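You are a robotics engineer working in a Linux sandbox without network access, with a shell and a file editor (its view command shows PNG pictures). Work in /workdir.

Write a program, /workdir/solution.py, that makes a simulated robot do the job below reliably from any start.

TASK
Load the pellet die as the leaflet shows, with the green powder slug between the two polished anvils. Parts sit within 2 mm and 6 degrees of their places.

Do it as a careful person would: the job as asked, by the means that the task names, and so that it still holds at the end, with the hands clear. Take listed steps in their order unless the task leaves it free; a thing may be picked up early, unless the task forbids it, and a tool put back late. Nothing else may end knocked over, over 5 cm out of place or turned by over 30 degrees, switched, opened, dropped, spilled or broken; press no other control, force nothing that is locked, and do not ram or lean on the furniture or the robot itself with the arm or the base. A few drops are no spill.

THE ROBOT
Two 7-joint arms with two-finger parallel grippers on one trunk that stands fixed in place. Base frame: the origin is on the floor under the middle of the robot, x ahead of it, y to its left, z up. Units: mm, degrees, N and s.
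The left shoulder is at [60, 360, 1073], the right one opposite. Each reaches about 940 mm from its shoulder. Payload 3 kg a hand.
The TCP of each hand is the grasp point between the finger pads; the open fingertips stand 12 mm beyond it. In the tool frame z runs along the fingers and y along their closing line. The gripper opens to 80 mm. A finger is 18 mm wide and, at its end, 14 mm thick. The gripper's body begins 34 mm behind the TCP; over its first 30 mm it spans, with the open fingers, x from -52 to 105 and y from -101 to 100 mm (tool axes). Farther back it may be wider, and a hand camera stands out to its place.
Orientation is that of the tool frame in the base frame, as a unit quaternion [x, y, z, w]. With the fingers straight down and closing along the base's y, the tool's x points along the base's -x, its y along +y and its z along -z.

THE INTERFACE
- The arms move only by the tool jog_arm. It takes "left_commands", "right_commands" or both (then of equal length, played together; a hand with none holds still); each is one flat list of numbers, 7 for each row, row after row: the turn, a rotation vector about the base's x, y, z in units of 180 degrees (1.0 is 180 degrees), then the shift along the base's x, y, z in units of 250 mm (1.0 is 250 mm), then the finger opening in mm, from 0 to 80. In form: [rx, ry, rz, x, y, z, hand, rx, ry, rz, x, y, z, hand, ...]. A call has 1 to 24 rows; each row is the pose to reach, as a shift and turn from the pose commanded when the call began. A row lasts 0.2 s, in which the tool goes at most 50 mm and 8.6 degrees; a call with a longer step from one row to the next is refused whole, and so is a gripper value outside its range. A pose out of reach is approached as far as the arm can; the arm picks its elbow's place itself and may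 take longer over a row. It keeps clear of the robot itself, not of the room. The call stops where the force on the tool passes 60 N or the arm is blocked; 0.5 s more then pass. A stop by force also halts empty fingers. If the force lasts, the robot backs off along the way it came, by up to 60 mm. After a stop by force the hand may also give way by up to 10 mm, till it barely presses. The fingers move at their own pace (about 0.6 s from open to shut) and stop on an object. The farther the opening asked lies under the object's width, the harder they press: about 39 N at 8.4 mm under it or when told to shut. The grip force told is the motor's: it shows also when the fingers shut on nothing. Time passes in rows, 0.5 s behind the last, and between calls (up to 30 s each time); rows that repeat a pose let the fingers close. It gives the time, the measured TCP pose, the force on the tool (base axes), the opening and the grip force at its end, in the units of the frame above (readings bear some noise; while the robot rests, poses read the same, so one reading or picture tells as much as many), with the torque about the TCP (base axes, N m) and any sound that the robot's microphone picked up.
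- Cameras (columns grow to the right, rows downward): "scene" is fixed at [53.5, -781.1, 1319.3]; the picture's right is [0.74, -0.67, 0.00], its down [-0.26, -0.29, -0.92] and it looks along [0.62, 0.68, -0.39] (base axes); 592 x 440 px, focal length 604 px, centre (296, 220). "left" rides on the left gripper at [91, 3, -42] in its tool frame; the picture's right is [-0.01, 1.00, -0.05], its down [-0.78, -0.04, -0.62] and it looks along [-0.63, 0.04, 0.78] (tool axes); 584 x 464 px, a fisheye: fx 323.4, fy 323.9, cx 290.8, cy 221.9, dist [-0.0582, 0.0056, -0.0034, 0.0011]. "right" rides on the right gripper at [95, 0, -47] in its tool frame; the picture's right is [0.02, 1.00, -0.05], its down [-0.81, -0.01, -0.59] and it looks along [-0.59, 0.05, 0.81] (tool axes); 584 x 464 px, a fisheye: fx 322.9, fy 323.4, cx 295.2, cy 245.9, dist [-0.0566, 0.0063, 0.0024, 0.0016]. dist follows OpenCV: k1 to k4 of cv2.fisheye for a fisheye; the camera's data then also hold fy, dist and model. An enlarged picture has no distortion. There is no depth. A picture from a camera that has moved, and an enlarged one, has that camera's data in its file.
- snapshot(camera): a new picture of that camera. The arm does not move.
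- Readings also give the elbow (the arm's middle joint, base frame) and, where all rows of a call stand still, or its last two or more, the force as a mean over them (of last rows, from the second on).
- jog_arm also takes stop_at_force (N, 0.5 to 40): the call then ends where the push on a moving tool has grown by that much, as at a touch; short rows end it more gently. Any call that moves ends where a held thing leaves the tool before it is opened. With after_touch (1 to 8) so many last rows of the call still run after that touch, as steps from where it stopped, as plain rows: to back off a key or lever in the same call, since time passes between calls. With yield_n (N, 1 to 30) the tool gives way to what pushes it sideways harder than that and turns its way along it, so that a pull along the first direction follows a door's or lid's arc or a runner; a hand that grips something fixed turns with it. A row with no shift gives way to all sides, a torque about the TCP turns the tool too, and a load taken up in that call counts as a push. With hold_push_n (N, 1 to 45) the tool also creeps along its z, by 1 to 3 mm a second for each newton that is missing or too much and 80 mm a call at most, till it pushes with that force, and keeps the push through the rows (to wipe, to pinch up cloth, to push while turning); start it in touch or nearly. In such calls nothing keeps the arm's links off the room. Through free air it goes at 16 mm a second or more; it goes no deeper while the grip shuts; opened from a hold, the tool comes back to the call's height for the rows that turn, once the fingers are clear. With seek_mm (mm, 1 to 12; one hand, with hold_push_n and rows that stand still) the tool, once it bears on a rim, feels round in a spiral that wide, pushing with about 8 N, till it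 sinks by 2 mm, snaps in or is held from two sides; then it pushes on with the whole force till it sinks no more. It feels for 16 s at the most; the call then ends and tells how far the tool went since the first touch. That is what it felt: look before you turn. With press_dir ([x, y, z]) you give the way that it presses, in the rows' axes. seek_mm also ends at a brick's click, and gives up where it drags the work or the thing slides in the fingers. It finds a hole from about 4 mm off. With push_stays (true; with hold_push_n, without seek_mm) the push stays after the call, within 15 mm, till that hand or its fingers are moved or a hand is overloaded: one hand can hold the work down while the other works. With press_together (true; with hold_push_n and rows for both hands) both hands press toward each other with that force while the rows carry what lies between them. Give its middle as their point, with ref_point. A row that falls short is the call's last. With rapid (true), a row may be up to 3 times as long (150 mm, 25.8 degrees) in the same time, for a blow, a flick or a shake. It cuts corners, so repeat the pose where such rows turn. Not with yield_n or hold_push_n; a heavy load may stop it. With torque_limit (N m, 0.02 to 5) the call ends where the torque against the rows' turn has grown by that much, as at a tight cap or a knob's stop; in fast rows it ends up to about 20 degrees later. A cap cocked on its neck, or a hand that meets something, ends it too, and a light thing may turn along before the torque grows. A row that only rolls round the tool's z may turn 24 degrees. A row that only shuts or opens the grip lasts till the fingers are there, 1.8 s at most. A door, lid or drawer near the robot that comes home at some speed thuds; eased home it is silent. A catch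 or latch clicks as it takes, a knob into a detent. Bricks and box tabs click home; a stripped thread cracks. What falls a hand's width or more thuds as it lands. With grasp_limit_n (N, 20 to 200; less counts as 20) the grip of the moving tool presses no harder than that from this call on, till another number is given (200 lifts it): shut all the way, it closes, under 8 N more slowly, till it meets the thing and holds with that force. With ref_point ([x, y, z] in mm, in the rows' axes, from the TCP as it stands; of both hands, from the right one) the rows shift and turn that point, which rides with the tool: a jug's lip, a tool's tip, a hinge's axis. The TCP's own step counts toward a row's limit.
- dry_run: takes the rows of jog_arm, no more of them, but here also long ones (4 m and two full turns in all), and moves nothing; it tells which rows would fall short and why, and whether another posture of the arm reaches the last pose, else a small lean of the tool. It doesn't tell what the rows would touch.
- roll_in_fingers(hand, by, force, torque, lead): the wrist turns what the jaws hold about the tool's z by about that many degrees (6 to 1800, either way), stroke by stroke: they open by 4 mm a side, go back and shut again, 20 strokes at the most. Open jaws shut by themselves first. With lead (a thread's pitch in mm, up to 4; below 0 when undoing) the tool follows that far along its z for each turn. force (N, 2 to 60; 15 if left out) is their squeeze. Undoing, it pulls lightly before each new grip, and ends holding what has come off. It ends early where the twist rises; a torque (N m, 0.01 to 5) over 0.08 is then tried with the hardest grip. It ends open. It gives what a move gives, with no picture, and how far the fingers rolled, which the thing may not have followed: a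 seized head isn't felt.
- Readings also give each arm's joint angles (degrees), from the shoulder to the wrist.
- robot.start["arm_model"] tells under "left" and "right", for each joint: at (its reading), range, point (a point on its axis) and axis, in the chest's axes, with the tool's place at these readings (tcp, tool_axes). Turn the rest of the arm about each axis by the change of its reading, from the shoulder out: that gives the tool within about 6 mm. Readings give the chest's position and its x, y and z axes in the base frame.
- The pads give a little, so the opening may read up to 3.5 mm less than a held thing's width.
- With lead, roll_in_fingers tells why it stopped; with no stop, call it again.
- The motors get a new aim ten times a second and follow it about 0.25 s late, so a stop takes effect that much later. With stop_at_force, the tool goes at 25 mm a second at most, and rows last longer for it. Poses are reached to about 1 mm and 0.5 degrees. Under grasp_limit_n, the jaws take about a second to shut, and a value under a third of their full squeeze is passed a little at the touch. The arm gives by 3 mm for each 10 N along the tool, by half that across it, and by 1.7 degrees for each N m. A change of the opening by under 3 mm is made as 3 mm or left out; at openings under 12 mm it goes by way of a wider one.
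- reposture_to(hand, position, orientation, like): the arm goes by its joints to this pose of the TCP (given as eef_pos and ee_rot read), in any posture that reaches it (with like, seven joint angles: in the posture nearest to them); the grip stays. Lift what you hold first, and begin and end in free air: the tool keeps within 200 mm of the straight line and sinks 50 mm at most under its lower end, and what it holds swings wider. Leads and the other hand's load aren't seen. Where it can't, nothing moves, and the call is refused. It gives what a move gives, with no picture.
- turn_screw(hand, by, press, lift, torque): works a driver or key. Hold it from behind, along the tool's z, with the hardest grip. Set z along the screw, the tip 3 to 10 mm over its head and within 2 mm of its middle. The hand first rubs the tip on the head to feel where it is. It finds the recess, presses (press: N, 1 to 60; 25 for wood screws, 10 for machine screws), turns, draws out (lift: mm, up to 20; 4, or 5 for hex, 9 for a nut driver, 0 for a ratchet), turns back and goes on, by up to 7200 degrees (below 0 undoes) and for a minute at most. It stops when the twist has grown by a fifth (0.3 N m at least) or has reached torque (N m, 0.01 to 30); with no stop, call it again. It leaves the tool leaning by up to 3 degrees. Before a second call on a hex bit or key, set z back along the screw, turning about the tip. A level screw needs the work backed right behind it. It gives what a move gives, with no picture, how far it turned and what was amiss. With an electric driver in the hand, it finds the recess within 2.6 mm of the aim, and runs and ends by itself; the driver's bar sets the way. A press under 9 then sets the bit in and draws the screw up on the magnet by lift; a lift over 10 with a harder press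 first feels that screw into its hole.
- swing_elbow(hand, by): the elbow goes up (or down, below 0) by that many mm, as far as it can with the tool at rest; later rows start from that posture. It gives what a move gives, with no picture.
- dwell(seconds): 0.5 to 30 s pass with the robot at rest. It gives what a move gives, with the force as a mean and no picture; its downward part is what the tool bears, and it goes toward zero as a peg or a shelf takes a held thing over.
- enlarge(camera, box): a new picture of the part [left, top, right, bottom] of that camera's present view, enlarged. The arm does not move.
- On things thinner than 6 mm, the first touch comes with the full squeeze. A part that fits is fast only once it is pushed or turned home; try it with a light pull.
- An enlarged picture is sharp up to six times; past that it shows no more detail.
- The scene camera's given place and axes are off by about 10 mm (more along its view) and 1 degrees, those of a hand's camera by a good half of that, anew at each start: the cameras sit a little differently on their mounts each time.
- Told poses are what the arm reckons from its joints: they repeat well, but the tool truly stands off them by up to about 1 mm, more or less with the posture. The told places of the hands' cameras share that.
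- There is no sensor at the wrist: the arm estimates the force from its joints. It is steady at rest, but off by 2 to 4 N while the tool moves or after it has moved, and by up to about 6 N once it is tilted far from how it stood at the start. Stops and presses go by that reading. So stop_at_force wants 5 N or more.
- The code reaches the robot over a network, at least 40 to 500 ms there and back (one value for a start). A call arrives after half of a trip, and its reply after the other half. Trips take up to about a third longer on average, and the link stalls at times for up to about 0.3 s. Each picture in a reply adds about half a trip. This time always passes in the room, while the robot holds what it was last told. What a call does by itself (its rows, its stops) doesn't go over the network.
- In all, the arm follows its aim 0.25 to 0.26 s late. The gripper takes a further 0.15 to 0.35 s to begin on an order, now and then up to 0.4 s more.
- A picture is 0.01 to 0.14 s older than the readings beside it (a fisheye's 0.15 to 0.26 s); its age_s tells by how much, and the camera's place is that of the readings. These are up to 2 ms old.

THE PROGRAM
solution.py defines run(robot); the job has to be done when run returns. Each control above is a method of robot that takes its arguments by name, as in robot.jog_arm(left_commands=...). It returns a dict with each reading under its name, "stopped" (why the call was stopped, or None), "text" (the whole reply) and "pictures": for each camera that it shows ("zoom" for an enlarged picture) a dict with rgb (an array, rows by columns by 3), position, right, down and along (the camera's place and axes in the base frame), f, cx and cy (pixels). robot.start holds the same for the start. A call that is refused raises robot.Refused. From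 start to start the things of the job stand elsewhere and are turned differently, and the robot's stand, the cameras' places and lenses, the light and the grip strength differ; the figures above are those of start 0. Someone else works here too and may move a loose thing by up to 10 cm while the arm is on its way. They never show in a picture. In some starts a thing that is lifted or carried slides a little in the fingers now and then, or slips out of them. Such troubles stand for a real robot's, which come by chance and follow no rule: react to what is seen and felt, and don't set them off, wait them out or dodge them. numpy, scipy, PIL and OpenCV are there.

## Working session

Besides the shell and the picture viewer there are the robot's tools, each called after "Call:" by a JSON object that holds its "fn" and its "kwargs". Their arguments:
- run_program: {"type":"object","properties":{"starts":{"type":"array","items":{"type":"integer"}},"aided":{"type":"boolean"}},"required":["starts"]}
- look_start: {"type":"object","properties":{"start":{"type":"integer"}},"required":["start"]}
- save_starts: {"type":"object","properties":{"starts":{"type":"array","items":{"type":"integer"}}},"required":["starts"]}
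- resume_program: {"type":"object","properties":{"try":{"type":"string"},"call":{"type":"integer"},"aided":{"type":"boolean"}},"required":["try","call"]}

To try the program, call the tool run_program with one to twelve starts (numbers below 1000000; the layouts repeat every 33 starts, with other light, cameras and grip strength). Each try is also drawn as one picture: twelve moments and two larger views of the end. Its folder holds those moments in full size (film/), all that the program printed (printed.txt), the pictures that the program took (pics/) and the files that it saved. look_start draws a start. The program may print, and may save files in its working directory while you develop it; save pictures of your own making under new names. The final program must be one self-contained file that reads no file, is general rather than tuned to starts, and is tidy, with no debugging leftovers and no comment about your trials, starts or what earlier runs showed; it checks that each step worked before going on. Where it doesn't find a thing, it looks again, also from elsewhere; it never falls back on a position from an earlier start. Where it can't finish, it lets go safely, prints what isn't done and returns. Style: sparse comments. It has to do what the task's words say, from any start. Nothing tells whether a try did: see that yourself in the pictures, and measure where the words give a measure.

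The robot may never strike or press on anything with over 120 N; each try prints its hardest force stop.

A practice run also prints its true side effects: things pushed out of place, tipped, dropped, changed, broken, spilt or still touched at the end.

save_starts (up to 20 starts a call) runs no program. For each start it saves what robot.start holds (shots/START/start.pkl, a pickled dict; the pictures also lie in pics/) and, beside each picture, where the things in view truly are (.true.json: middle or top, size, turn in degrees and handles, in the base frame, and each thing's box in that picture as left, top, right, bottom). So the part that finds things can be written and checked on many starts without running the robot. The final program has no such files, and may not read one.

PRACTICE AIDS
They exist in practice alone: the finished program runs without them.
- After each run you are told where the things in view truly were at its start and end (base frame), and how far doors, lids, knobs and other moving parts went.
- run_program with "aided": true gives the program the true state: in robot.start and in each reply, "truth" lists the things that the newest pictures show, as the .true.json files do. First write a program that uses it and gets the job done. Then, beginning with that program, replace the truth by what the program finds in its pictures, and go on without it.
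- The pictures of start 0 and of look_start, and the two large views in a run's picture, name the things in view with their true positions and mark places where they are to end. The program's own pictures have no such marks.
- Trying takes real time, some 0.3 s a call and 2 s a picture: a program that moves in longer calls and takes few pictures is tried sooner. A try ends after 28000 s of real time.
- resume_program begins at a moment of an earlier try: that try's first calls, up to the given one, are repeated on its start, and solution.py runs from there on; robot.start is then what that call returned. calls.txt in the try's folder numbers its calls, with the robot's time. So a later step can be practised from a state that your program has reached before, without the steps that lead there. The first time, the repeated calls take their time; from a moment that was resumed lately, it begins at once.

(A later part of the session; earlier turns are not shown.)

```bash
cd /workdir; cat dev/src/e_job.py
```

```text
Plan = namedtuple('Plan', 'cost arm part grip pick_yaw place_yaw spot')
DETOUR_COST = 5


def shortfall(margin, wanted):
    """A cost that grows as a margin shrinks and is endless once it is used up."""
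    return np.where(margin > 0, np.clip(1 - margin / wanted, 0, 1) ** 2, np.inf)


def cheapest(plans):
    return min(plans, key=lambda plan: plan.cost, default=Plan(np.inf, *[None] * 6))


class Job:
    def __init__(self, robot):
        self.robot, self.bench = robot, Bench()
        self.arms = [Arm(robot, side) for side in ('left', 'right')]
        self.arm = None
        self.load = self.held_by = self.offset = self.source = None

    # Moving about

    def free(self, waypoints, obstacles):
        poses = path(waypoints, 12)
        if (self.arm.spare_reach(poses) < 2).any():
            return -99
        gap = self.arm.clearance(poses, self.arm.opening, obstacles).min()
        if self.load:
            name, k = self.load.name, self.bench.scale
            apart = obstacles[:, :3] - (poses[:, :3] + orientation(poses) @ self.offset)[:, None]
            beside = np.linalg.norm(apart[..., :2], axis=-1) - RADIUS[name] * k
            level = abs(apart[..., 2] - HEIGHT[name] * k / 2) - HEIGHT[name] * k / 2 - 4 * (name in RINGS)
            gap = min(gap, (np.maximum(beside, level) - obstacles[:, 3]).min(initial=99))
        return gap

    def route(self, start, goal):
        """The lowest simple way to the goal that keeps clear of everything."""
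        obstacles, best = self.bench.obstacles(*[self.load] * bool(self.load)), (-9, None)
        wanted = min(7, *(self.free([pose], obstacles) - .5 for pose in (start, goal)))
        inward = unit((self.arm.shoulder - goal[:3]) * [1, 1, 0])
        middle = start[:3] if self.bench.board is None else self.bench.board
        vias = [goal[:3] + unit((start - goal)[:3] * [1, 1, 0]) * min(75, np.linalg.norm((start - goal)[:2])),
                goal[:3], start[:3], (start + goal)[:3] / 2, middle, middle + 120 * inward, self.arm.rest[:3]]
        heights = self.bench.level + np.array([0, 70, 105, 140, 190, 330])
        for via, floor, ceiling, turn in itertools.product(vias, heights, heights[[5, 4, 2]], range(3)):
            first = max(start[2], floor)
            second = max(goal[2], min(first, ceiling))
            waypoints = [start, np.r_[start[:2], first, start[3:]],
                         np.r_[via[:2], first, (goal if turn == 0 else start)[3:]],
                         np.r_[via[:2], second, (start if turn == 1 else goal)[3:]],
                         np.r_[goal[:2], second, goal[3:]], goal]
            gap = self.free(waypoints, obstacles)
            if gap > best[0]:
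                best = gap, waypoints
            if gap >= max(wanted, 0):
                break
        #D say('route', start, goal, 'gap', best[0], wanted, via, first, second, turn, np.array(self.arm.joints))
        if best[0] < -1:
            raise Setback('there is no free way for the hand')
        return best[1]

    def travel(self, goal, waypoints=None):
        for _ in range(4):
            why = self.arm.follow(path(waypoints or self.route(self.arm.pose, goal), 30 if self.load else 45))
            if not why:
                return self.arm.settle(goal)
            if not self.load or 'left the tool' not in why:
                break
            self.check_load()
            waypoints = None
        raise Setback('the hand was stopped on its way')

    def use(self, arm):
        if arm is not self.arm:
            self.arm, = (other for other in self.arms if other is not arm)
            self.travel(self.arm.rest)
            self.arm.unwind()
            self.arm = arm
        for turn in (-40, 40, -80, 0):
            if not arm.calibrated:
                arm.calibrate()
            if arm.calibrated:
                return
            self.travel(arm.rest + [100, 0, 0, turn, 0, 0])
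        raise Setback('the hand camera could not be calibrated')

    # Looking

    def stand_over(self, spot, height, turn, plumb=False):
        """Brings the camera across the board from the spot, or plumb over it, as well as the arm can."""
        arm, bench = self.arm, self.bench
        inward = unit((arm.shoulder - spot[:3]) * [1, 1, 0])
        pulls, yaws = (a.ravel() for a in np.meshgrid(np.arange(0, 330, 20), bearing(-inward) + arm.twists[::2]))
        positions = spot[:3] + pulls[:, None] * inward + (-80 if plumb else 35) * heading(yaws)
        poses = np.c_[positions[:, :2], 0 * yaws + bench.level + height, yaws, np.zeros((len(yaws), 2))]
        if self.load:
            poses[:, 4] = arm.pose[4]
        askew = abs(wrapped(yaws - bearing(bench.board_axes[:, 1]) - turn, 180))
        cost = askew / 25 + abs(wrapped(yaws - bearing(inward))) / 120 + abs(yaws - arm.pose[3]) / 500
        cost += pulls / (8 if plumb else 50) + shortfall(arm.spare_reach(poses) - 5, 10)
        cost += 3 * shortfall(arm.clearance(poses, arm.opening, bench.obstacles()) - 5, 15)
        self.travel(poses[cost.argmin()])

    def look_at(self, spot, height=215, turn=0):
        self.stand_over(spot, height, turn)
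        return self.arm.top_view()

    def look_over_board(self, turn=0):
        along = self.bench.board_axes[:, 0]
        along = along * np.sign((self.arm.pose[:3] - self.bench.board) @ along + 1e-6)
        return [self.look_at(self.bench.board + way * along, turn=turn) for way in (70, -70)]

    def beside_die(self):
        bench = self.bench
        along = bench.board_axes[:, 0]
        return bench.die[:3] + 80 * along * np.sign((bench.board - bench.die[:3]) @ along)

    def explore(self, turn):
        """Finds the board, the foot, the parts' scale and the leaflet."""
        bench = self.bench
        self.use(self.arms[0])
        arm = self.arm
        for x, y in ((560, 150), (400, 0), (600, -50), (560, 330)):
            self.travel(np.array([x, y, BENCH_GUESS + 350, 180., 0, 0]))
            if bench.find_board([arm.top_view()]):
                break
        else:
            raise Setback('the parts board was not found')
        overview = [self.look_at(bench.board, 320, turn)]
        bench.find_board(overview)
        views = self.look_over_board(turn)
        bench.find_level(views)
        if not (bench.find_board(overview) and bench.find_foot(views + overview)):
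            raise Setback('the die foot was not found')
        zooms = []
        for spot, height in ((self.beside_die(), 215), ((bench.board + bench.die[:3]) / 2, 130), (bench.board, 215)):
            views.append(self.look_at(spot, height, turn))
            zooms.append(arm.zoom(bench.die[:3] + 20 * UP, 55))
            if not len(bench.leaflet):
                bench.find_leaflet(views[-1:])
        foot = bench.shape('foot')
        die, _ = foot.fit(views, bench.die, rise=5, stretch=.03)
        die, share = foot.fit(zooms, die, rise=5, stretch=.03, reaches=(5, 4, 3, 2, 2))
        #D say('foot', die, share, foot.scale, err('foot', die, foot.scale), 'level', bench.level, k_truth())
        if share < .4:
            bench.die = None
            raise Setback('the die foot was not seen clearly')
        bench.die, bench.scale, bench.level = die, foot.scale, die[2]
        bench.find_board(overview)
        bench.find_leaflet(views[2:] + overview)

    def survey(self, name, turn):
        """Looks where everything stands now, and farther afield if a part of this name is missing."""
        bench = self.bench
        needed = sum(step.name == name for step in STEPS[len(bench.layers) - 1:])
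        self.arm.opening = 80
        views = self.look_over_board(turn)
        self.arm.unwind()
        bench.find_board(views, known_size=True)
        across = bench.board_axes[:, 1]
        for spot in (None, self.beside_die(), bench.board + 90 * across, bench.board - 90 * across):
            if spot is not None:
                views.append(self.look_at(spot, turn=turn))
            if bench.find_die(views):
                bench.find_parts(views)
                if sum(part.name == name for part in bench.parts) == needed:
                    return True
        return False

    def inspect(self, part):
        """Measures a loose part from close by."""
        shape, k = self.bench.shape(part.name), self.bench.scale
        size = np.hypot(RADIUS[part.name], HEIGHT[part.name] / 2) * k
        view = self.arm.zoom(part.pose[:3] + HEIGHT[part.name] * k / 2 * UP, size + 16)
        if part.name in RINGS:
            pose, share = shape.locate_ring(view, part.pose, 16, 10)
        else:
            pose, share = shape.locate(view, part.pose, 8)
        #D say('inspect', part.name, pose, 'share', share, 'moved', pose[:3] - part.pose[:3], err(part.name, pose, k)); mark(view, shape, pose)
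        if share < .55:
            self.bench.doubts.append(part.pose[:2])
            self.bench.parts.remove(part)
            raise Setback(f'the {part.name} is not where it was seen')
        part.pose = pose

    def footing(self, name, pose):
        """The point of a part that is aimed: its underside, or for a ring where that would be if level."""
        return pose[:3] + (attitude(pose) @ UP - UP) * HEIGHT[name] * self.bench.scale / 2 * (name in RINGS)

    def check_load(self, view=None):
        """Measures where the carried part sits in the fingers, hides it in the view and returns its tilt."""
        arm, name, k = self.arm, self.load.name, self.bench.scale
        shape, pose = self.bench.shape(name), upright(arm.from_tool(self.offset))
        if view is None:
            view = arm.zoom(pose[:3] + HEIGHT[name] * k / 2 * UP, np.hypot(RADIUS[name], HEIGHT[name] / 2) * k + 14)
        held = arm.squeeze > 4 and arm.width > self.held_by.width - 3.5
        if name in RINGS:
            found, share = shape.locate_ring(view, pose, 8, 10)
            if not self.held_by.aside:
                held = share > .6 and np.linalg.norm(self.footing(name, found) - pose[:3]) < 4.5
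        else:
            slides = grid((4, 0, 8), 2 * view.pixel_size(pose)) @ orientation(arm.pose * [0, 0, 0, 1, 0, 0]).T - 5 * UP
            found, share = shape.fit([view], pose, 1, .5)
            if share < .7:
                other = shape.fit([view], shape.search([view], pose, slides, 1.5)[0], 1, 1)
                found, share = max((found, share), other, key=lambda fit: fit[1])
        #D say('load', name, 'share', share, held, 'moved', found - pose, arm.width, arm.squeeze, err(name, found, k)); mark(view, shape, found)
        if not held:
            self.bench.parts.remove(self.load)
            self.load = None
            raise Setback(f'the {name} slipped out of the fingers')
        if share > .55:
            hand = arm.measured()
            self.offset = (self.footing(name, found) - hand[:3]) @ orientation(hand)
            pose = found
        rims = [circle(RADIUS[name] * k + .5, z * k, 24) for z in (0, HEIGHT[name])]
        view.hide(np.concatenate(rims) @ attitude(pose).T + pose[:3])
        return tilt(pose)

    # Planning

    def grips(self, step, part):
        """The large ring is taken by its wall, so that it stays round; all else across its width."""
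        k = self.bench.scale
        if step.name == 'large ring':
            aside = (RADIUS[step.name] - RING_WALL / 2 - .5) * k
            return [Grip(lean, max(.3, step.tips - .6 * part.misses - abs(lean) / 6) * k, RING_WALL * k, side * aside)
                    for lean in LEANS for side in (-1, 1)]
        return [Grip(lean, step.tips * k, 2 * RADIUS[step.name] * k, 0) for lean in LEANS]

    def headroom(self, step):
        return (HEIGHT[step.name] - step.tips) * self.bench.scale + 22

    def options(self, arm, step, grip, part, place):
        """For each yaw, the cost of working on the part at this place, or at the die if there is none."""
        bench, k = self.bench, self.bench.scale
        if place is None:
            place, rises, obstacles = bench.die, np.linspace(step.release, step.hover, 3) * k, bench.obstacles(part, 'die')
        else:
            rises = np.array([0, self.headroom(step)])
            obstacles = bench.obstacles(part, *['die'] * bench.on_die(place))
        yaws = bearing(place[:3] - arm.shoulder) + arm.twists
        poses = grip.pose(place, yaws) + rises[:, None, None] * RISE
        cost = 2 * shortfall(arm.spare_reach(poses).min(0) - 6, 25)
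        if np.isfinite(cost).any():
            obstacles = obstacles[np.linalg.norm(obstacles[:, :2] - place[:2], axis=1) < 300]
            gaps = arm.clearance(poses.reshape(-1, 6), grip.width + 10, obstacles)
            cost += 6 * shortfall(gaps.reshape(len(rises), -1).min(0), 10)
            target = place[:3] + (rises[0] + HEIGHT[step.name] * k / 2) * UP
            sight = unit(arm.camera(poses[-1])[0] - target)
            ahead = np.maximum((obstacles[:, :3] - target) @ sight.T, 0)
            aside = np.linalg.norm(obstacles[:, None, :3] - target - ahead[..., None] * sight, axis=-1)
            cost += 3 * shortfall(aside.min(0, initial=99) + .1, RADIUS[step.name] + 3)
        return yaws, cost

    def plans(self, step, part, source, spot=None):
        """Ways of carrying a part from the source to the die, or to a spot on the board."""
        for arm, grip in itertools.product(self.arms, self.grips(step, part)):
            pick_yaws, pick = self.options(arm, step, grip, part, source)
            slope = heading(pick_yaws - 90) @ downhill(source)
            if grip.aside and tilt(source) > 8:
                pick += 3 * shortfall(-np.sign(grip.aside) * slope - .8, .2)
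            elif not grip.aside:
                pick += tilt(source) * slope ** 2
            if not np.isfinite(pick).any():
                continue
            pick += abs(pick_yaws - arm.pose[3]) / 600
            place_yaws, place = self.options(arm, step, grip, part, spot)
            cost = pick[:, None] + place + abs(pick_yaws[:, None] - place_yaws) / 250 + .7 * (arm is not self.arm)
            cost += (grip.lean / (10 if grip.lean < 0 else 14)) ** 2 * (5 if step.name in RINGS else 1)
            i, j = np.unravel_index(cost.argmin(), cost.shape)
            yield Plan(cost[i, j], arm, part, grip, pick_yaws[i], place_yaws[j], spot)

    def plan(self, step):
        """The best way to the die; if that is poor, to a free spot from which there is a better one."""
        parts = [part for part in self.bench.parts if part.name == step.name]
        best = cheapest(plan for part in parts if tilt(part.pose) < 8 for plan in self.plans(step, part, part.pose))
        if best.cost > DETOUR_COST:
            for part, spot in itertools.product(parts, self.bench.free_spots(step.name)):
                first = cheapest(self.plans(step, part, part.pose, spot))
                total = DETOUR_COST + first.cost + cheapest(self.plans(step, part, spot)).cost
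                best = cheapest([best, first._replace(cost=total)])
        if not np.isfinite(best.cost):
            raise Setback(f'the {step.name} is out of reach')
        #D say('PLAN', step.name, best.cost, best.arm.side, best.part.pose, 'lean', best.grip.lean, 'yaws', best.pick_yaw, best.place_yaw, best.grip.aside, best.spot)
        return best

    def choose(self, name, variants, costs):
        """Readies the arm with the cheapest of all variants and yaws, and returns the three."""
        choices = []
        for arm, variant in itertools.product(self.arms, variants):
            yaws, cost = costs(arm, variant)
            choices.append((cost.min() + .7 * (arm is not self.arm), arm, variant, yaws[cost.argmin()]))
        cost, arm, variant, yaw = min(choices, key=lambda choice: choice[0])
        #D say('TIP', name, cost, arm.side, yaw, variant)
        if not np.isfinite(cost):
            raise Setback(f'the {name} is out of reach')
        self.use(arm)
        return arm, variant, yaw

    # Handling

    def descend(self, pose):
        self.arm.settle(np.r_[pose[:2], self.arm.pose[2] - 12, pose[3:]])
        if self.arm.move(pose, 4, rest=1, stop_at_force=9) and self.arm.pose[2] - pose[2] > 1.5:
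            raise Setback('the hand met something on its way down')

    def approach(self, step, part, grip, yaw):
        """Hovers over a part, measures it and returns the pose in which to hold it."""
        seen_at = part.pose
        self.arm.opening = round(grip.width + 10)
        self.travel(grip.pose(part.pose, yaw) + self.headroom(step) * RISE)
        self.inspect(part)
        if np.linalg.norm((part.pose - seen_at)[:2]) > 5 or tilt(part.pose - seen_at) > 8:
            raise Setback(f'the {part.name} lies otherwise than it seemed')
        return grip.pose(part.pose, yaw)

    def take(self, part, grip, hold):
        self.load, self.held_by, self.source = part, grip, hold
        hand = self.arm.measured()
        self.offset = (self.footing(part.name, part.pose) - hand[:3]) @ orientation(hand)
        self.offset[1] = -grip.aside

    def pick(self, step, plan):
        arm, part, grip = self.arm, plan.part, plan.grip
        hold = self.approach(step, part, grip, plan.pick_yaw)
        if part.name == 'small ring':
            return self.lift_lightly(step, plan)
        self.descend(hold)
        arm.grip(0 if grip.aside else grip.width - 7, gently=part.name == 'slug')
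        #D say('gripped', arm.width, arm.squeeze, grip.width)
        if arm.squeeze < 6 or not -3.5 < arm.width - grip.width < 3:
            part.misses += 1
            raise Setback(f'the {part.name} is not between the fingers')
        self.take(part, grip, hold)
        arm.move(hold + 18 * RISE, 5, rest=1)
        self.check_load()

    def lift_lightly(self, step, plan):
        """No finger fits into the small ring and a squeeze flattens it, so it is held by a mere touch.

        The jaws move in whole millimetres; the rest is tuned by trying other diameters of the ring.
        """
        arm, part, grip = self.arm, plan.part, plan.grip
        opening = .975 * grip.width
        for attempt in range(40):
            hold = grip.pose(part.pose, plan.pick_yaw + wrapped(attempt * 9.9, 26))
            if self.free([hold], self.bench.obstacles(part)) < 0:
                continue
            if arm.pose[2] > hold[2] + 15:
                self.descend(hold)
            arm.move(hold, rest=1)
            arm.grip(opening)
            #D say('  touch', attempt, hold[3] - plan.pick_yaw, arm.opening, arm.width, arm.squeeze)
            if .3 < arm.squeeze < 2:
                self.take(part, grip, hold)
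                arm.move(hold + 8 * RISE, 1)
                #D say('  in air', arm.width, arm.squeeze)
                if arm.squeeze < 1.4:
                    return self.check_load()
                self.load = None
                arm.move(hold + RISE, 2, stop_at_force=8)
            else:
                opening += -.3 if arm.squeeze < 1 else .3 * (arm.squeeze < 20)
            arm.grip(grip.width + 8)
        raise Setback(f'the {part.name} could not be lifted')

    def rocking(self, grip, part, yaw, side):
        """Hand poses that tilt a ring about the rim of its pedestal and slide it down that slope."""
        hold = grip.pose(upright(self.footing(part.name, part.pose)), yaw)
        pivot = part.pose[:3] + side * .38 * grip.width * orientation(hold)[:, 1]
        poses = hold + side * np.r_[1:14, [13] * 4][:, None] * [0, 0, 0, 0, 0, 1]
        slides = np.r_[[0] * 13, 3, 6, 9, 12][:, None] * [0, side, 0]
        arms = (hold[:3] - pivot) @ orientation(hold) + slides
        poses[:, :3] = pivot + (orientation(poses) @ arms[..., None])[..., 0] - 2 * UP
        return poses

    def tip_ring(self, step, part):
        """Tips the large ring on its post, so that one side of its wall stands free."""
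        bench = self.bench
        grip = Grip(0, 1, 2 * RADIUS[part.name] * bench.scale, 0)
        inward = unit(bench.board - part.pose[:3]) + tilt(part.pose) / 12 * downhill(part.pose)

        def costs(arm, side):
            yaws, cost = self.options(arm, step, grip, part, part.pose)
            ends = np.array([self.rocking(grip, part, yaw, side)[-1] for yaw in yaws])
            cost += 6 * shortfall(arm.clearance(ends, grip.width + 8, bench.obstacles(part)), 10)
            return yaws, cost + shortfall(arm.spare_reach(ends), 25) - 3 * side * heading(yaws - 90) @ inward
        arm, side, yaw = self.choose(part.name, (-1, 1), costs)
        self.descend(self.approach(step, part, grip, yaw))
        arm.grip(grip.width - 5)
        poses = self.rocking(grip, part, yaw, side)
        if 'left the tool' in (arm.follow(poses) or ''):
            arm.follow(poses[abs(poses[:, 5]) > abs(arm.pose[5]) - 1])
        #D say('tipped', arm.width, arm.squeeze, arm.readings[arm.side + '_ft_force'])
        arm.grip(grip.width + 8)
        arm.move(arm.pose + 16 * RISE, 5)
        part.pose = upright(part.pose[:3] + 8 * side * heading(yaw - 90))
        arm.settle(grip.pose(part.pose, yaw) + 35 * RISE)
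        self.inspect(part)

    def aim(self, position, yaw):
        """The hand's pose that brings the load's underside to the position."""
        pose = np.array([0, 0, 0, yaw, self.held_by.lean, 0.])
        pose[:3] = position[:3] - orientation(pose) @ self.offset
        return pose

    def let_go(self):
        self.arm.grip(self.held_by.width + 9)
        self.load = None

    def set_down(self, spot, yaw):
        arm, part = self.arm, self.load
        self.travel(self.aim(spot[:3] + 24 * UP, yaw))
        self.check_load()
        rest = self.held_by.pose(upright(spot), yaw) if self.held_by.aside else self.aim(spot, yaw)
        arm.move(rest, 2, rest=1, stop_at_force=8)
        part.pose = upright(spot)
        self.let_go()
        if self.held_by.aside:
            # Touching down with the fingertips frees a ring that clings to the inner finger.
            arm.move(rest - 4 * RISE, 2, rest=1, stop_at_force=12)
            #D say('touched down', arm.measured() - rest, arm.readings[arm.side + '_ft_force'])
        arm.move(rest + 45 * RISE, 10)

    def see_die(self, view, *covers):
        bench = self.bench
        shape = Shape([*covers, *bench.layers], bench.scale, len(covers))
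        die, share = shape.locate(view, bench.die, 7)
        #D say('die', die[:3], 'share', share, 'moved', die[:3] - bench.die[:3], err('foot', die, bench.scale)); mark(view, shape, die)
        if share > .4:
            bench.die = die
        return share > .4

    def insert(self, step, plan):
        arm, bench, k, yaw = self.arm, self.bench, self.bench.scale, plan.place_yaw

        def over_die(height):
            return self.aim(bench.die[:3] + height * k * UP, yaw)
        for _ in range(5):
            self.travel(over_die(step.hover))
            before = bench.die
            top = step.hover + HEIGHT[step.name]
            view = arm.zoom(bench.die[:3] + (.4 * (step.entry - 15) + .6 * step.hover) * k * UP, (top - step.entry) / 2 + 34)
            self.check_load(view)
            if not self.see_die(view):
                views = [arm.top_view(), self.look_at(self.beside_die(), 190)]
                if not bench.find_die(views):
                    raise Setback('the die was not found')
            if np.linalg.norm((bench.die - before)[:2]) > 4:
                yaws, cost = self.options(arm, step, plan.grip, self.load, None)
                if not np.isfinite(cost).any():
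                    raise Setback('the die has been moved out of reach')
                yaw = yaws[(cost + abs(yaws - yaw) / 100).argmin()]
                continue
            arm.settle(over_die(step.entry + (8 if step.name in RINGS else 4)))
            goal = over_die(step.release)
            why = arm.move(goal, 2.5 if step.name == 'small ring' else 1.5, rest=1, stop_at_force=10)
            #D say('lowered', why, arm.measured() - goal, arm.readings[arm.side + '_ft_force'], arm.width, arm.squeeze)
            if arm.measured()[2] - goal[2] > 1.5 and step.name not in RINGS:
                arm.follow([arm.pose] * 2, hold_push_n=8, seek_mm=3, press_dir=[0, 0, -1])
                #D say('SEEK', arm.measured() - goal, arm.readings[arm.side + '_ft_force']); print(arm.readings['text'][-700:], file=_S['f'])
            if arm.measured()[2] - goal[2] < 2 or step.name == 'small ring':
                bench.parts.remove(self.load)
                self.let_go()
                arm.settle(np.r_[arm.pose[:2], over_die(step.hover)[2], goal[3:]], 8)
                return
            arm.move(over_die(step.hover), 5)
        raise Setback(f'the {step.name} would not go in')

    def stroke_down(self, step, ring):
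        """Frees the small ring where it has jammed on the plunger, with a finger on its high side."""
        die, k = self.bench.die, self.bench.scale

        def costs(arm, grip):
            yaws, cost = self.options(arm, step, grip, None, None)
            return yaws, cost + 6 * (heading(yaws) @ downhill(ring)) ** 2 + (grip.lean / 10) ** 2
        grips = [Grip(lean, HEIGHT[step.name] * k, 2 * RADIUS['plunger'] * k + 3.5, 0) for lean in LEANS]
        arm, grip, yaw = self.choose(step.name, grips, costs)
        arm.opening = round(grip.width)
        top, bottom = (grip.pose(die, yaw) + height * k * RISE for height in (step.hover, step.seat + 4))
        self.travel(top)
        why = arm.move(bottom, 2.5, stop_at_force=12)
        #D say('STROKE', why, arm.measured() - bottom)
        arm.move(top, 8, opening=45)

    def seated(self, step, view):
        bench, k, layer = self.bench, self.bench.scale, (step.name, step.seat)
        if not self.see_die(view, layer):
            return False
        shape = Shape([*bench.layers, layer], k, len(bench.layers))
        pose, share = shape.locate(view, bench.die, 1, .3)
        colour = bench.colour_share(step.name, [view], bench.die[None, :3] + step.seat * k * UP)[0]
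        #D say('seated', step.name, 'share', share, 'colour', colour, pose - bench.die, err(step.name, pose + np.r_[step.seat * k * UP, 0, 0], k)); mark(view, shape, pose)
        return share > (.45 if step.name == 'slug' else .6) and colour > .2 and np.linalg.norm((pose - bench.die)[:3]) < 1.6

    def confirm(self, step, turns=(None, 0, 50, -50)):
        """Whether the part is seen in its seat, from where the hand is or else from other sides."""
        bench, k = self.bench, self.bench.scale
        top = max(step.seat + HEIGHT[step.name], step.entry)
        for turn in turns:
            if turn is not None:
                self.stand_over(bench.die, top + 80, turn, plumb=step.name == 'slug')
            elif step.name == 'slug':
                continue
            middle = bench.die[:3] + (step.seat + top) / 2 * k * UP
            view = self.arm.zoom(middle, 56)
            if self.seated(step, view):
                return True
            if step.name in RINGS:
                ring, share = bench.find_on_shaft(step, view)
                #D say('ASKEW', ring - bench.die, share, err(step.name, ring, k))
                if share > .5 and step.name == 'small ring':
                    self.stroke_down(step, ring)
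                elif share > .5:
                    bench.parts.append(Part(step.name, ring))
                    break
        return False

    def recover(self):
        """Puts back what is in the hand and gets the open hand clear."""
        arm = self.arm
        if self.load:
            try:
                self.set_down(self.load.pose, self.source[3])
            except Setback:
                if self.load:
                    arm.move(np.r_[arm.pose[:2], self.bench.level + 14, arm.pose[3:]], 3, stop_at_force=8)
                    self.let_go()
        if arm.squeeze > 2:
            arm.grip(arm.width + 10)
        if arm.pose[2] < self.bench.level + 100:
            arm.move(arm.pose + 40 * RISE, 10)

    def advance(self, step, turn):
        """Moves the step's part to the die or a stage toward it, and tells whether it is in its seat."""
        if self.bench.die is None:
            self.explore(turn)
        if not self.survey(step.name, turn):
            if self.confirm(step, (turn, turn + 50)):
                return True
            raise Setback(f'the {step.name} or the die was not found')
        for part in self.bench.parts:
            if part.name == 'large ring' and self.bench.on_post(part.pose) and tilt(part.pose) < 12:
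                self.tip_ring(step, part)
                if tilt(part.pose) < 12:
                    return False
        plan = self.plan(step)
        self.use(plan.arm)
        self.pick(step, plan)
        if plan.spot is not None:
            self.set_down(plan.spot, plan.place_yaw)
            return False
        self.insert(step, plan)
        return self.confirm(step)

    def complete(self, step):
        for turn in (0, 0, 0, 25, -25, 0, 45, -45) * 3:
            try:
                if self.advance(step, turn):
                    self.bench.layers.append((step.name, step.seat))
                    return True
            except (Setback, self.robot.Refused) as trouble:
                print(f'Trying again: {trouble}.')
                #D say('SETBACK', trouble)
                self.recover()
        return False

    def run(self):
        left = [step.name for step in itertools.dropwhile(self.complete, STEPS)]
        print(f'Not put in: {", ".join(left)}.' if left else 'The die is loaded.')
        try:
            self.travel(self.arm.rest)
        except Setback as trouble:
            print(f'The hand may not be clear: {trouble}.')


def run(robot):
    #D return debug_run(robot)
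    Job(robot).run()
```

```bash
cd /workdir; cat dev/src/b_vision.py dev/src/d_bench.py
```

```text
class View:
    """A picture without distortion, with its camera's place in the base frame."""

    def __init__(self, rgb, eye, axes, focal, centre):
        self.rgb, self.eye, self.axes, self.focal, self.centre = rgb, eye, axes, focal, centre
        self.clear = np.zeros(rgb.shape[:2], np.uint8)
        self.clear[4:-4, 4:-4] = 1
        self.tensors = {}

    def project(self, points):
        local = (points - self.eye) @ self.axes
        return self.centre + self.focal * local[..., :2] / np.maximum(local[..., 2:], 1)

    def pixel_size(self, point):
        return (point[:3] - self.eye) @ self.axes[:, 2] / self.focal

    def hide(self, points):
        cv2.fillConvexPoly(self.clear, cv2.convexHull(self.project(points).astype(np.int32)), 0)

    @staticmethod
    def sample(image, pixels):
        table = np.clip(pixels, -9, 9999).astype(np.float32).reshape(-1, pixels.shape[-2], 2)
        return cv2.remap(image, table, None, cv2.INTER_LINEAR).reshape(pixels.shape[:-1] + image.shape[2:])

    def colours(self):
        smooth = cv2.GaussianBlur(self.rgb, (0, 0), 1).astype(np.float32)
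        grey, log = smooth.mean(2), np.log(smooth + 4)
        lit = (self.clear > 0) & (grey >= np.percentile(grey[self.clear > 0], 30))
        red, yellow = (d - np.median(d[lit]) for d in (log[..., 0] - log[..., 1], log[..., 1] - log[..., 2]))
        bright = grey > .4 * np.percentile(grey[lit], 85)
        wood = bright & (red + yellow > .17) & (red > .02) & (red < .28) & (yellow > red - .03) & (yellow < .7)
        masks = {'wood': wood, 'red': (red > .35) & (red > yellow), 'green': (red < -.25) & (red + yellow < .4),
                 'dark': ~bright & (abs(red) < .25), 'steel': (red + yellow < .17) & (abs(red) < .25)}
        return dict({name: mask.astype(np.float32) for name, mask in masks.items()}, grey=grey, log=log)

    def normals(self, points, tangents):
        pixels = self.project(points)
        return pixels, unit(self.project(points + .1 * tangents) - pixels)[..., ::-1] * [-1, 1]

    def edges(self, pixels, normals, blur):
        """The contrast across and along the expected edges."""
        if blur not in self.tensors:
            smooth = cv2.GaussianBlur(self.rgb.astype(np.float32), (0, 0), blur)
            gx, gy = (cv2.Sobel(smooth, cv2.CV_32F, a, 1 - a, scale=blur / 8) for a in (1, 0))
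            total = np.ones((1, 3), np.float32)
            self.tensors[blur] = cv2.merge([cv2.transform(p, total) for p in (gx * gx, gx * gy, gy * gy)])
        xx, xy, yy = np.moveaxis(self.sample(self.tensors[blur], pixels), -1, 0)
        nx, ny = np.moveaxis(normals.astype(np.float32), -1, 0)
        across = nx * nx * xx + 2 * nx * ny * xy + ny * ny * yy
        return np.sqrt(abs(across)), np.sqrt(abs(xx + yy - across))

    def match(self, points, tangents, shifts, blur):
        """For each shift of the points, their summed edge evidence and how many of them are in sight."""
        normals, sums = self.normals(points, tangents)[1], []
        for part in np.array_split(shifts, len(shifts) // 2000 + 1):
            pixels = self.project(points + part[:, None])
            across, along = self.edges(pixels, normals, blur)
            edge, seen = np.maximum(across - 1.5 * along, 0), self.sample(self.clear, pixels)
            sums.append([(seen * edge / (edge + 4)).sum(1), seen.sum(1)])
        return np.concatenate(sums, 1)

    def snap(self, points, tangents, reach):
        """Which points are in sight, which have an edge within reach (pixels), and those edges."""
        pixels, normals = self.normals(points, tangents)
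        steps = np.arange(-np.ceil(reach) - 1, np.ceil(reach) + 2)
        across, along = self.edges(pixels[:, None] + steps[:, None] * normals[:, None], normals[:, None], 1)
        mid = across[:, 1:-1]
        peaks = (mid >= across[:, :-2]) & (mid > across[:, 2:]) & (mid > 2) & (mid > 2 * along[:, 1:-1])
        best = (peaks * np.sqrt(mid) * np.exp(-(steps[1:-1] / reach) ** 2)).argmax(1)
        before, peak, after = (across[np.arange(len(best)), best + i] for i in range(3))
        offset = steps[best + 1] + .5 * (before - after) / np.minimum(before - 2 * peak + after, -1e-6)
        seen = self.sample(self.clear, pixels) > 0
        found = seen & peaks.any(1)
        return seen, found, (pixels + offset[:, None] * normals)[found], normals[found]


def mounted(picture, mount):
    """The camera's eye and axes, corrected by the mount's shift and turn."""
    axes = Rotation.from_matrix(np.stack([picture[key] for key in ('right', 'down', 'along')], 1)).as_matrix()
    return picture['position'] + axes @ mount[:3], axes @ cv2.Rodrigues(np.radians(mount[3:]))[0]


def fisheye(lens, rays):
    radial = np.hypot(rays[..., 0], rays[..., 1]) + 1e-9
    angle = np.arctan2(radial, rays[..., 2])
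    bent = angle * np.polyval([*lens['dist'][::-1], 1], angle * angle) / radial
    return rays[..., :2] * bent[..., None] * [lens['f'], lens['fy']] + [lens['cx'], lens['cy']]


@functools.lru_cache(None)
def section(layers):
    """The filled half section of a stack, in tenths of a millimetre."""
    image = np.zeros((1400, 500), np.uint8)
    for name, height in layers:
        polygon = np.round((np.array(PROFILES[name]) + [0, height + 5]) * 160).astype(np.int32)
        cv2.fillPoly(image, [polygon], 1, shift=4)
    return cv2.erode(image, np.ones((3, 3), np.uint8))


class Shape:
    """A stack of (name, height) layers; those before `first` only hide the others."""

    def __init__(self, layers, scale, first=0):
        self.layers, self.scale, self.first = tuple(layers), scale, first

    def outline(self, view, pose, spacing):
        """Points and tangents of the edges that the view can see, in the shape's own axes."""
        eye = (view.eye - pose[:3]) @ attitude(pose) / self.scale
        points, tangents = [], []
        for name, height in self.layers[self.first:]:
            profile = PROFILES[name]
            for (r, z), (next_r, next_z) in zip(profile, profile[1:] + profile[:1]):
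                if r > 0:
                    points.append(circle(r, height + z, int(2 * np.pi * r / spacing)))
                    tangents.append(np.cross(UP, points[-1]) / r)
                if 0 < r == next_r and next_z - z > 3:
                    for side in np.degrees(np.arccos(r / max(r, np.hypot(*eye[:2])))) * np.array([-1, 1]):
                        levels = height + np.arange(z + 1, next_z - .9, spacing / 2)
                        points.append(r * heading(bearing(eye) + side) + levels[:, None] * UP)
                        tangents.append(np.tile(UP, (len(levels), 1)))
        points, tangents = np.concatenate(points), np.concatenate(tangents)
        rays = points[:, None] + np.r_[.3:3:.3, 3:20, 20:130:3][:, None] * unit(eye - points)[:, None]
        column = np.clip(np.round(np.hypot(rays[..., 0], rays[..., 1]) * 10), 0, 499).astype(int)
        row = np.clip(np.round((rays[..., 2] + 5) * 10), 0, 1399).astype(int)
        free = ~section(self.layers)[row, column].any(1)
        free[0] |= not free.any()
        return points[free] * self.scale, tangents[free]

    def search(self, views, pose, shifts, blur, spacing=3):
        """The best of the shifted poses and its score from 0 to 1."""
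        turn, sums, count = attitude(pose), 0, 0
        for view in views:
            points, tangents = self.outline(view, pose, spacing)
            sums = sums + view.match(points @ turn.T + pose[:3], tangents @ turn.T, shifts, blur)
            count += len(points)
        scores = sums[0] / np.maximum(sums[1], .4 * count)
        return pose + np.r_[shifts[scores.argmax()], 0, 0], scores.max()

    def fit(self, views, pose, rise=.6, tip=.01, stretch=1e-5, reaches=(3, 2, 1.5)):
        """The refined pose and the share of the outline that has an edge.

        rise, tip and stretch tell how far the height, the tilt and the scale may well be off.
        """
        prior, slack = np.r_[pose, 1.], np.array([20, 20, rise, tip, tip, stretch])
        state, share = prior.copy(), 0
        for reach in reaches:
            turn, matches, seen_count = attitude(state), [], 0
            for view in views:
                points, tangents = self.outline(view, state, 1.2)
                seen, found, edge, normals = view.snap(state[5] * points @ turn.T + state[:3],
                                                       tangents @ turn.T, reach)
                matches.append((view, points[found], edge, normals))
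                seen_count += max(seen.sum(), .3 * len(seen))
            count = sum(len(match[1]) for match in matches)
            share = count / seen_count
            if count < 12:
                return pose, 0

            def errors(x):
                turned = attitude(x).T * x[5]
                gaps = np.concatenate([((v.project(p @ turned + x[:3]) - e) * n).sum(1) for v, p, e, n in matches])
                soft = np.sign(gaps) * np.sqrt(np.log1p((4 * gaps / reach) ** 2))
                return np.r_[soft * np.sqrt(12 / count), (x - prior) / slack]
            state = state + least_squares(lambda d: errors(state + d), np.zeros(6), method='lm', max_nfev=80).x
        if stretch > 1e-3:
            self.scale *= state[5]
        return state[:5], share

    def locate(self, view, pose, span, rise=.6):
        """Finds the shape in one view, within span of the pose and at about its height."""
        pixel = view.pixel_size(pose)
        coarse, _ = self.search([view], pose, grid((span, span, 0), 3 * pixel), 2.5)
        ray = unit(coarse[:3] - view.eye)
        depths = grid((2.5 * rise / abs(ray[2]),), 5 * pixel) * ray
        fine, _ = self.search([view], coarse, (grid((9 * pixel, 9 * pixel, 0), pixel)[:, None] + depths).reshape(-1, 3), 1)
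        return self.fit([view], fine, rise)

    def silhouette_scores(self, view, poses, margin):
        """How well a ring at each pose has its colour inside its outline and another one outside."""
        name = self.layers[-1][0]
        profile = np.array(PROFILES[name]) * self.scale
        turns = Rotation.from_rotvec(np.c_[poses[:, 3:], 0 * poses[:, 0]], degrees=True).as_matrix()
        eyes = (view.eye - poses[:, None, :3]) @ turns
        radial = np.tile(circle(1, 0, 30), (2, 1))
        toward = np.stack(np.broadcast_arrays((eyes * radial).sum(-1), eyes[..., 2]), -1) - profile.mean(0)
        normals = unit(toward[..., ::-1]) * np.repeat([[1, -1], [-1, 1]], 30, 0)
        rim = profile[(normals @ profile.T).argmax(-1)] + margin * np.array([-normals, normals])
        points = (rim[..., :1] * radial + rim[..., 1:] * UP) @ turns.swapaxes(1, 2) + poses[:, None, :3]
        pixels = view.project(points)
        shades = view.sample(view.colours['log'], pixels)
        step = np.linalg.norm(shades[0] - shades[1], axis=-1)
        inside, outside = view.sample(view.colours[COLOUR[name]], pixels)
        seen = view.sample(view.clear, pixels).all(0)
        return (seen * inside * (1 - outside / 2) * step / (step + .2)).sum(1) / np.maximum(seen.sum(1), 40)

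    def locate_ring(self, view, pose, span, rise):
        """Finds a ring that may lie or hang askew, by breeding the best of many guesses."""
        chance, basis, ray = np.random.default_rng(0), np.eye(5), pose[:3] - view.eye
        basis[2, :3] = ray / ray[2]
        bounds = np.array([span, span, rise, 36, 36])
        offsets = chance.uniform(-1, 1, (8000, 5)) * bounds
        for margin in (3, 3, 2.5, 2, 1.6, 1.3, 1, .8, .6, .5, .4, .3, .3):
            scores = self.silhouette_scores(view, upright(pose) + offsets @ basis, margin)
            best = offsets[np.argsort(scores - .001 * tilt(offsets.T))[-40:]]
            mixes = best[chance.integers(40, size=(3, 500))]
            jitter = chance.normal(0, .15 * margin, (500, 5)) * [1, 1, 2, 4, 4]
            offsets = np.clip(mixes[0] + .5 * (mixes[1] - mixes[2]) + jitter, -bounds, bounds)
        return self.fit([view], upright(pose) + best[-10:].mean(0) @ basis, 3, 10, reaches=(2.5, 2))


class Part:
    def __init__(self, name, pose):
        self.name, self.pose, self.misses = name, pose, 0


def column(pose, radius, height):
    """An upright cylinder as obstacle points."""
    rims = [circle(radius, z, int(radius) + 4) for z in np.arange(height, 0, -14)]
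    points = np.concatenate(rims + [circle(radius / 2, height, 4)]) @ attitude(pose).T + pose[:3]
    return np.c_[points, np.full(len(points), 2.)]


def easel():
    """Points of the leaflet's easel from a front corner: x toward its back, y along it."""
    slope = np.linspace(0, 1, 41)[:, None] * LEAFLET_TOP
    panel = [slope[i % 2::2] + [0, y, 0] for i, y in enumerate((15, 30, 50, 75, 100, 130, 160))]
    strut = np.linspace([LEAFLET_DEPTH, 60, 0], .7 * LEAFLET_TOP + [0, 60, 0], 12)
    return np.concatenate([slope, *panel, strut, (strut + [0, 60, 0]) / 2])


def wood_maps(views, cells):
    pixels = [view.project(cells) for view in views]
    seen = np.array([view.sample(view.clear, p) > 0 for view, p in zip(views, pixels)])
    return np.array([view.sample(view.colours['wood'], p) for view, p in zip(views, pixels)]) * seen, seen


def peaks(cells, scores, count, apart):
    found, scores = [], scores.copy()
    for _ in range(count):
        found.append(cells[scores.argmax()])
        scores[np.linalg.norm((cells - found[-1])[:, :2], axis=1) < apart] = -1
    return found


class Bench:
    """What has been seen of the things on the bench."""

    def __init__(self):
        self.level, self.scale = BENCH_GUESS, 1.
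        self.board = self.board_axes = self.board_size = self.die = None
        self.layers = [('foot', 0)]
        self.parts, self.posts, self.doubts = [], {}, []
        self.leaflet = np.zeros((0, 4))

    def shape(self, name):
        return Shape(self.layers if name == 'foot' else [(name, 0)], self.scale)

    def on_board(self, points, inset=0):
        return (abs((points[..., :3] - self.board) @ self.board_axes)[..., :2] < self.board_size / 2 - inset).all(-1)

    def around_board(self, margin, step):
        """Cells on the board and on the bench around it, each at the height of its surface."""
        cells = grid((*self.board_size / 2 + margin, 0), step) @ self.board_axes.T + self.board
        cells[~self.on_board(cells), 2] = self.level
        return cells

    def post(self, name):
        return self.board + self.board_axes @ self.posts[name]

    def on_post(self, point):
        return any(np.linalg.norm(point[:2] - self.post(name)[:2]) < RADIUS[name] for name in self.posts)

    def on_die(self, point):
        return bool(np.linalg.norm(point[:2] - self.die[:2]) < RADIUS['foot'] * self.scale)

    def surface(self, point):
        return self.level + BOARD_THICKNESS * self.on_board(point) + PEDESTAL_HEIGHT * self.on_post(point)

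    def free_spots(self, name):
        radius = RADIUS[name] * self.scale
        cells = self.around_board(-radius - 5, 4)
        room = np.linalg.norm(cells[:, None, :2] - self.obstacles()[:, :2], axis=-1).min(1) - radius
        roomy = room >= min(7, room.max())
        return [upright(cell) for cell in np.unique(peaks(cells[roomy], room[roomy], 8, 25), axis=0)]

    def may_be_back(self, direction):
        """The robot stands at the bench's front or at its end, and then either side may be the back."""
        return self.board @ direction > -350

    def fence(self):
        """Stands for the equipment behind the board."""
        points = np.zeros((0, 3))
        things = [part.pose for part in self.parts] + [self.die] * (self.die is not None)
        for outward in filter(self.may_be_back, np.outer([-1, 1], self.board_axes[:, 1])):
            distance = max([135] + [(pose[:3] - self.board) @ outward + 85 for pose in things])
            wall = grid((360, 0, 20), 20) @ self.board_axes.T
            points = np.r_[points, wall + self.board + distance * outward + 55 * UP]
        return np.c_[points, np.full(len(points), 7.)]

    def obstacles(self, *without):
        if self.board is None:
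            return self.leaflet
        k, clouds = self.scale, [self.leaflet, self.fence()]
        clouds += [column(p.pose, RADIUS[p.name] * k, HEIGHT[p.name] * k) for p in self.parts if p not in without]
        for name in self.posts:
            if not any(isinstance(p, Part) and p.name == name and self.on_post(p.pose) for p in without):
                clouds.append(column(upright(self.post(name)), RADIUS[name] * .95, POST_HEIGHT - 1))
        if self.die is not None and 'die' not in without:
            clouds += [column(upright(self.die[:3] + z * k * UP), RADIUS[name] * k, HEIGHT[name] * k)
                       for name, z in self.layers]
        return np.concatenate(clouds)

    def find_board(self, views, known_size=False):
        step = 2
        cells = grid((450, 600, 0), step).reshape(451, 601, 3) + [620, 0, self.level + BOARD_THICKNESS]
        wood, seen = wood_maps(views, cells)
        mask = (wood.sum(0) > .7 * seen.sum(0)).astype(np.uint8)
        mask = cv2.morphologyEx(mask, cv2.MORPH_OPEN, np.ones((3, 3), np.uint8))
        mask = cv2.morphologyEx(mask, cv2.MORPH_CLOSE, np.ones((5, 5), np.uint8))
        best, most = None, .2
        for contour in cv2.findContours(mask, cv2.RETR_EXTERNAL, cv2.CHAIN_APPROX_SIMPLE)[0]:
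            sides = np.sort(cv2.minAreaRect(contour)[1])[::-1] * step
            likeness = cv2.contourArea(contour) * step ** 2 / np.maximum(sides, BOARD_SIZE).prod()
            if likeness > most:
                best, most = contour, likeness
        if best is None:
            return False
        inside = cells[cv2.drawContours(np.zeros_like(mask), [best], 0, 1, cv2.FILLED) > 0]
        rim = cells[tuple(cv2.convexHull(best)[:, 0, ::-1].T)]
        sides = np.roll(rim, 1, 0) - rim
        angles = np.arange(0, 90, .5)
        yaw = angles[(np.linalg.norm(sides, axis=1) * np.exp(-wrapped(bearing(sides) - angles[:, None], 90) ** 2 / 8)).sum(1).argmax()]
        if np.ptp(inside @ heading(yaw)) < np.ptp(inside @ heading(yaw + 90)):
            yaw += 90
        if self.board_axes is not None and heading(yaw) @ self.board_axes[:, 0] < 0:
            yaw += 180
        axes = np.stack([heading(yaw), heading(yaw + 90), UP], 1)
        low, high = np.percentile(inside @ axes, [1.5, 98.5], axis=0)
        size = (high - low)[:2] / .97
        #D say('board', axes @ (low + high) / 2, yaw, size, most, board_truth())
        if known_size and abs(size - self.board_size).max() > 10:
            return False
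        self.board, self.board_axes, self.board_size = axes @ (low + high) / 2, axes, size
        return True

    def find_level(self, views):
        """The height at which the views agree best on where the wood is."""
        cells = grid((200, 120, 0), 2).reshape(201, 121, 3) @ self.board_axes.T + self.board

        def disagreement(rise):
            wood, seen = wood_maps(views, cells + rise * UP)
            return wood.std(0)[seen.all(0)].sum() / (1 + wood.mean(0)[seen.all(0)].sum())
        self.level += min(range(-40, 41, 2), key=disagreement)

    def colour_share(self, name, views, positions, pose=np.zeros(5)):
        top = [r for r, z in PROFILES[name] if z == HEIGHT[name]]
        face = circle(32, 20, 8) if name == 'foot' else circle(np.mean(top), HEIGHT[name], 8)
        right = seen = 0
        for view in views:
            pixels = view.project(positions[:, None] + face @ attitude(pose).T * self.scale)
            clear = view.sample(view.clear, pixels)
            right = right + (clear * view.sample(view.colours[COLOUR.get(name, 'steel')], pixels)).sum(1)
            seen = seen + clear.sum(1)
        return right / np.maximum(seen, 3)

    def likely_cells(self, name, views, cells):
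        """The cells at which the views show a rim of the part's size and colour."""
        rim = circle(RADIUS[name] - .4, max(z for r, z in PROFILES[name] if r == RADIUS[name]), 20) * self.scale
        edges, seen = sum(view.match(rim + cells.mean(0), unit(np.cross(UP, rim)), cells - cells.mean(0), 1.5)
                          for view in views)
        scores = edges / (seen + 8)
        best = np.argsort(scores)[-3000:]
        return peaks(cells[best], scores[best] * (.3 + self.colour_share(name, views, cells[best])), 8, 6)

    def weigh(self, name, views, pose, rise):
        """The best fit near the pose and how well the views bear it out."""
        shape = self.shape(name)
        pose, score = shape.search(views, pose, grid((4, 4, rise), 1), 1)
        score *= .3 + .7 * self.colour_share(name, views, pose[None, :3], pose)[0]
        return score * .8 ** sum(np.linalg.norm(pose[:2] - doubt) < 6 for doubt in self.doubts), pose

    def find(self, name, views, cells, rise=2):
        fits = [self.weigh(name, views, upright(cell), rise) for cell in self.likely_cells(name, views, cells)]
        #D say('find', name, np.sort([f[0] for f in fits])[::-1][:4] * 100, err(name, max(fits, key=lambda fit: fit[0])[1], self.scale))
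        return max(fits, key=lambda fit: fit[0])

    def find_foot(self, views):
        """Finds the bare foot, whose scale is not known yet."""
        cells, fits = self.around_board(230, 3), []
        cells = cells[~self.on_board(cells, -25)]
        for self.scale in np.arange(.9, 1.12, .04):
            fits.append((*self.find('foot', views, cells, 5), self.scale))
        score, die, self.scale = max(fits, key=lambda fit: fit[0])
        if score > .2:
            self.die = die
        return score > .2

    def find_die(self, views):
        score, die = self.weigh('foot', views, self.die, 1)
        #D say('weigh die', score, err('foot', die, self.scale))
        if score < .3:
            cells = self.around_board(300, 2)
            score, die = self.find('foot', views, cells[np.linalg.norm((cells - self.die[:3])[:, :2], axis=1) < 140])
        if score > .2:
            self.die = np.r_[die[:2], self.die[2:]]
        return score > .2

    def find_parts(self, views):
        """Confirms the loose parts where they were and searches for those that are not there."""
        wanted = [step.name for step in STEPS[len(self.layers) - 1:]]
        known, self.parts = self.parts, []
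        for part in known:
            score, pose = self.weigh(part.name, views, part.pose, 1)
            #D say('weigh', part.name, score, err(part.name, pose, self.scale))
            if score > .3:
                part.pose = np.r_[pose[:2], part.pose[2:]]
                self.parts.append(part)
                wanted.remove(part.name)
        for name in sorted(wanted, key=list(PROFILES).index):
            cells = self.around_board(220, 2)
            for other, pose in [('foot', self.die)] + [(part.name, part.pose) for part in self.parts]:
                gap = np.linalg.norm(cells[:, :2] - pose[:2], axis=1) / self.scale
                cells = cells[gap > RADIUS[other] + RADIUS[name] - 3]
            if name in RINGS:
                cells[self.on_board(cells), 2] += PEDESTAL_HEIGHT / 2
            for area in (self.on_board(cells), ~self.on_board(cells)):
                score, pose = self.find(name, views, cells[area], 6 if name in RINGS else 2)
                if score > .3:
                    if name in RINGS and name not in self.posts:
                        self.posts[name] = (pose[:3] - self.board) @ self.board_axes * [1, 1, 0]
                    pose[2] = self.surface(pose)
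                    self.parts.append(Part(name, pose))
                    break

    def find_on_shaft(self, step, view):
        """Finds a ring anywhere between the top of its shaft and its seat."""
        shape = self.shape(step.name)
        heights = np.arange(step.entry - 4, step.seat, -9) * self.scale
        return max((shape.locate_ring(view, upright(self.die[:3] + z * UP), 12, 7) for z in heights), key=lambda fit: fit[1])

    def find_leaflet(self, views):
        """Fits the end of the leaflet's easel that is next to the die, by its bright edges."""
        outward = self.board_axes[:, 0] * np.sign((self.die[:3] - self.board) @ self.board_axes[:, 0])
        run = np.linspace(.06, .94, 8)[:, None]
        edges = np.concatenate([run * [LEAFLET_DEPTH, 0, 0], run * LEAFLET_TOP * .45, run * [0, 70, 0],
                                run[::2] * [0, 40, 0] + [LEAFLET_DEPTH, 0, 0]]) + 2 * UP
        inward = np.repeat([[0, 1, 0], [0, 1, 0], [.6, 0, .8], [-1, 0, 0]], [8, 8, 8, 4], 0)

        def best_fit(yaws, side, cells, gap):
            fits = []
            for yaw in yaws:
                axes, sums, count = np.stack([heading(yaw + 90 * side), heading(yaw), UP]), 0, 0
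                for view in views:
                    pixels = [view.project(cells[:, None] + (edges + way * inward) @ axes) for way in (gap, -gap)]
                    inner, outer = (view.sample(view.colours['grey'], p) for p in pixels)
                    seen = view.sample(view.clear, pixels[0]) * view.sample(view.clear, pixels[1])
                    sums = sums + (seen * np.clip(5 * (inner - outer) / (inner + outer + 20), -.3, 1)).sum(1)
                    count = count + seen.sum(1)
                scores = sums / (count + 15)
                fits.append((scores.max(), yaw, side, cells[scores.argmax()], axes))
            return max(fits, key=lambda fit: fit[0])
        cells = grid((120, 220, 0), 5) @ self.board_axes.T + self.die[:3] + 150 * outward
        sides = [side for side in (-1, 1) if self.may_be_back(heading(bearing(outward) + 90 * side))]
        rough = [best_fit(bearing(outward) + np.arange(-27, 28, 3), side, cells, 5) for side in sides]
        fine = [best_fit(yaw + np.arange(-3, 3.1, .5), side, corner + grid((7, 7, 0), 1), 2)
                for _, yaw, side, corner, _ in rough]
        best = max(fit[0] for fit in fine)
        #D for f in fine: say('leaflet', f[0], f[3] + np.array([96.5, 210, 0]) @ f[4], bearing(f[4][1]), leaflet_truth())
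        if best > .3:
            points = np.concatenate([easel() @ axes + corner for score, _, _, corner, axes in fine if score > .8 * best])
            self.leaflet = np.c_[points, np.full(len(points), 7.)]
            #D for v in views: v.rec['marks'].append(v.project(points))
        return best > .3
```

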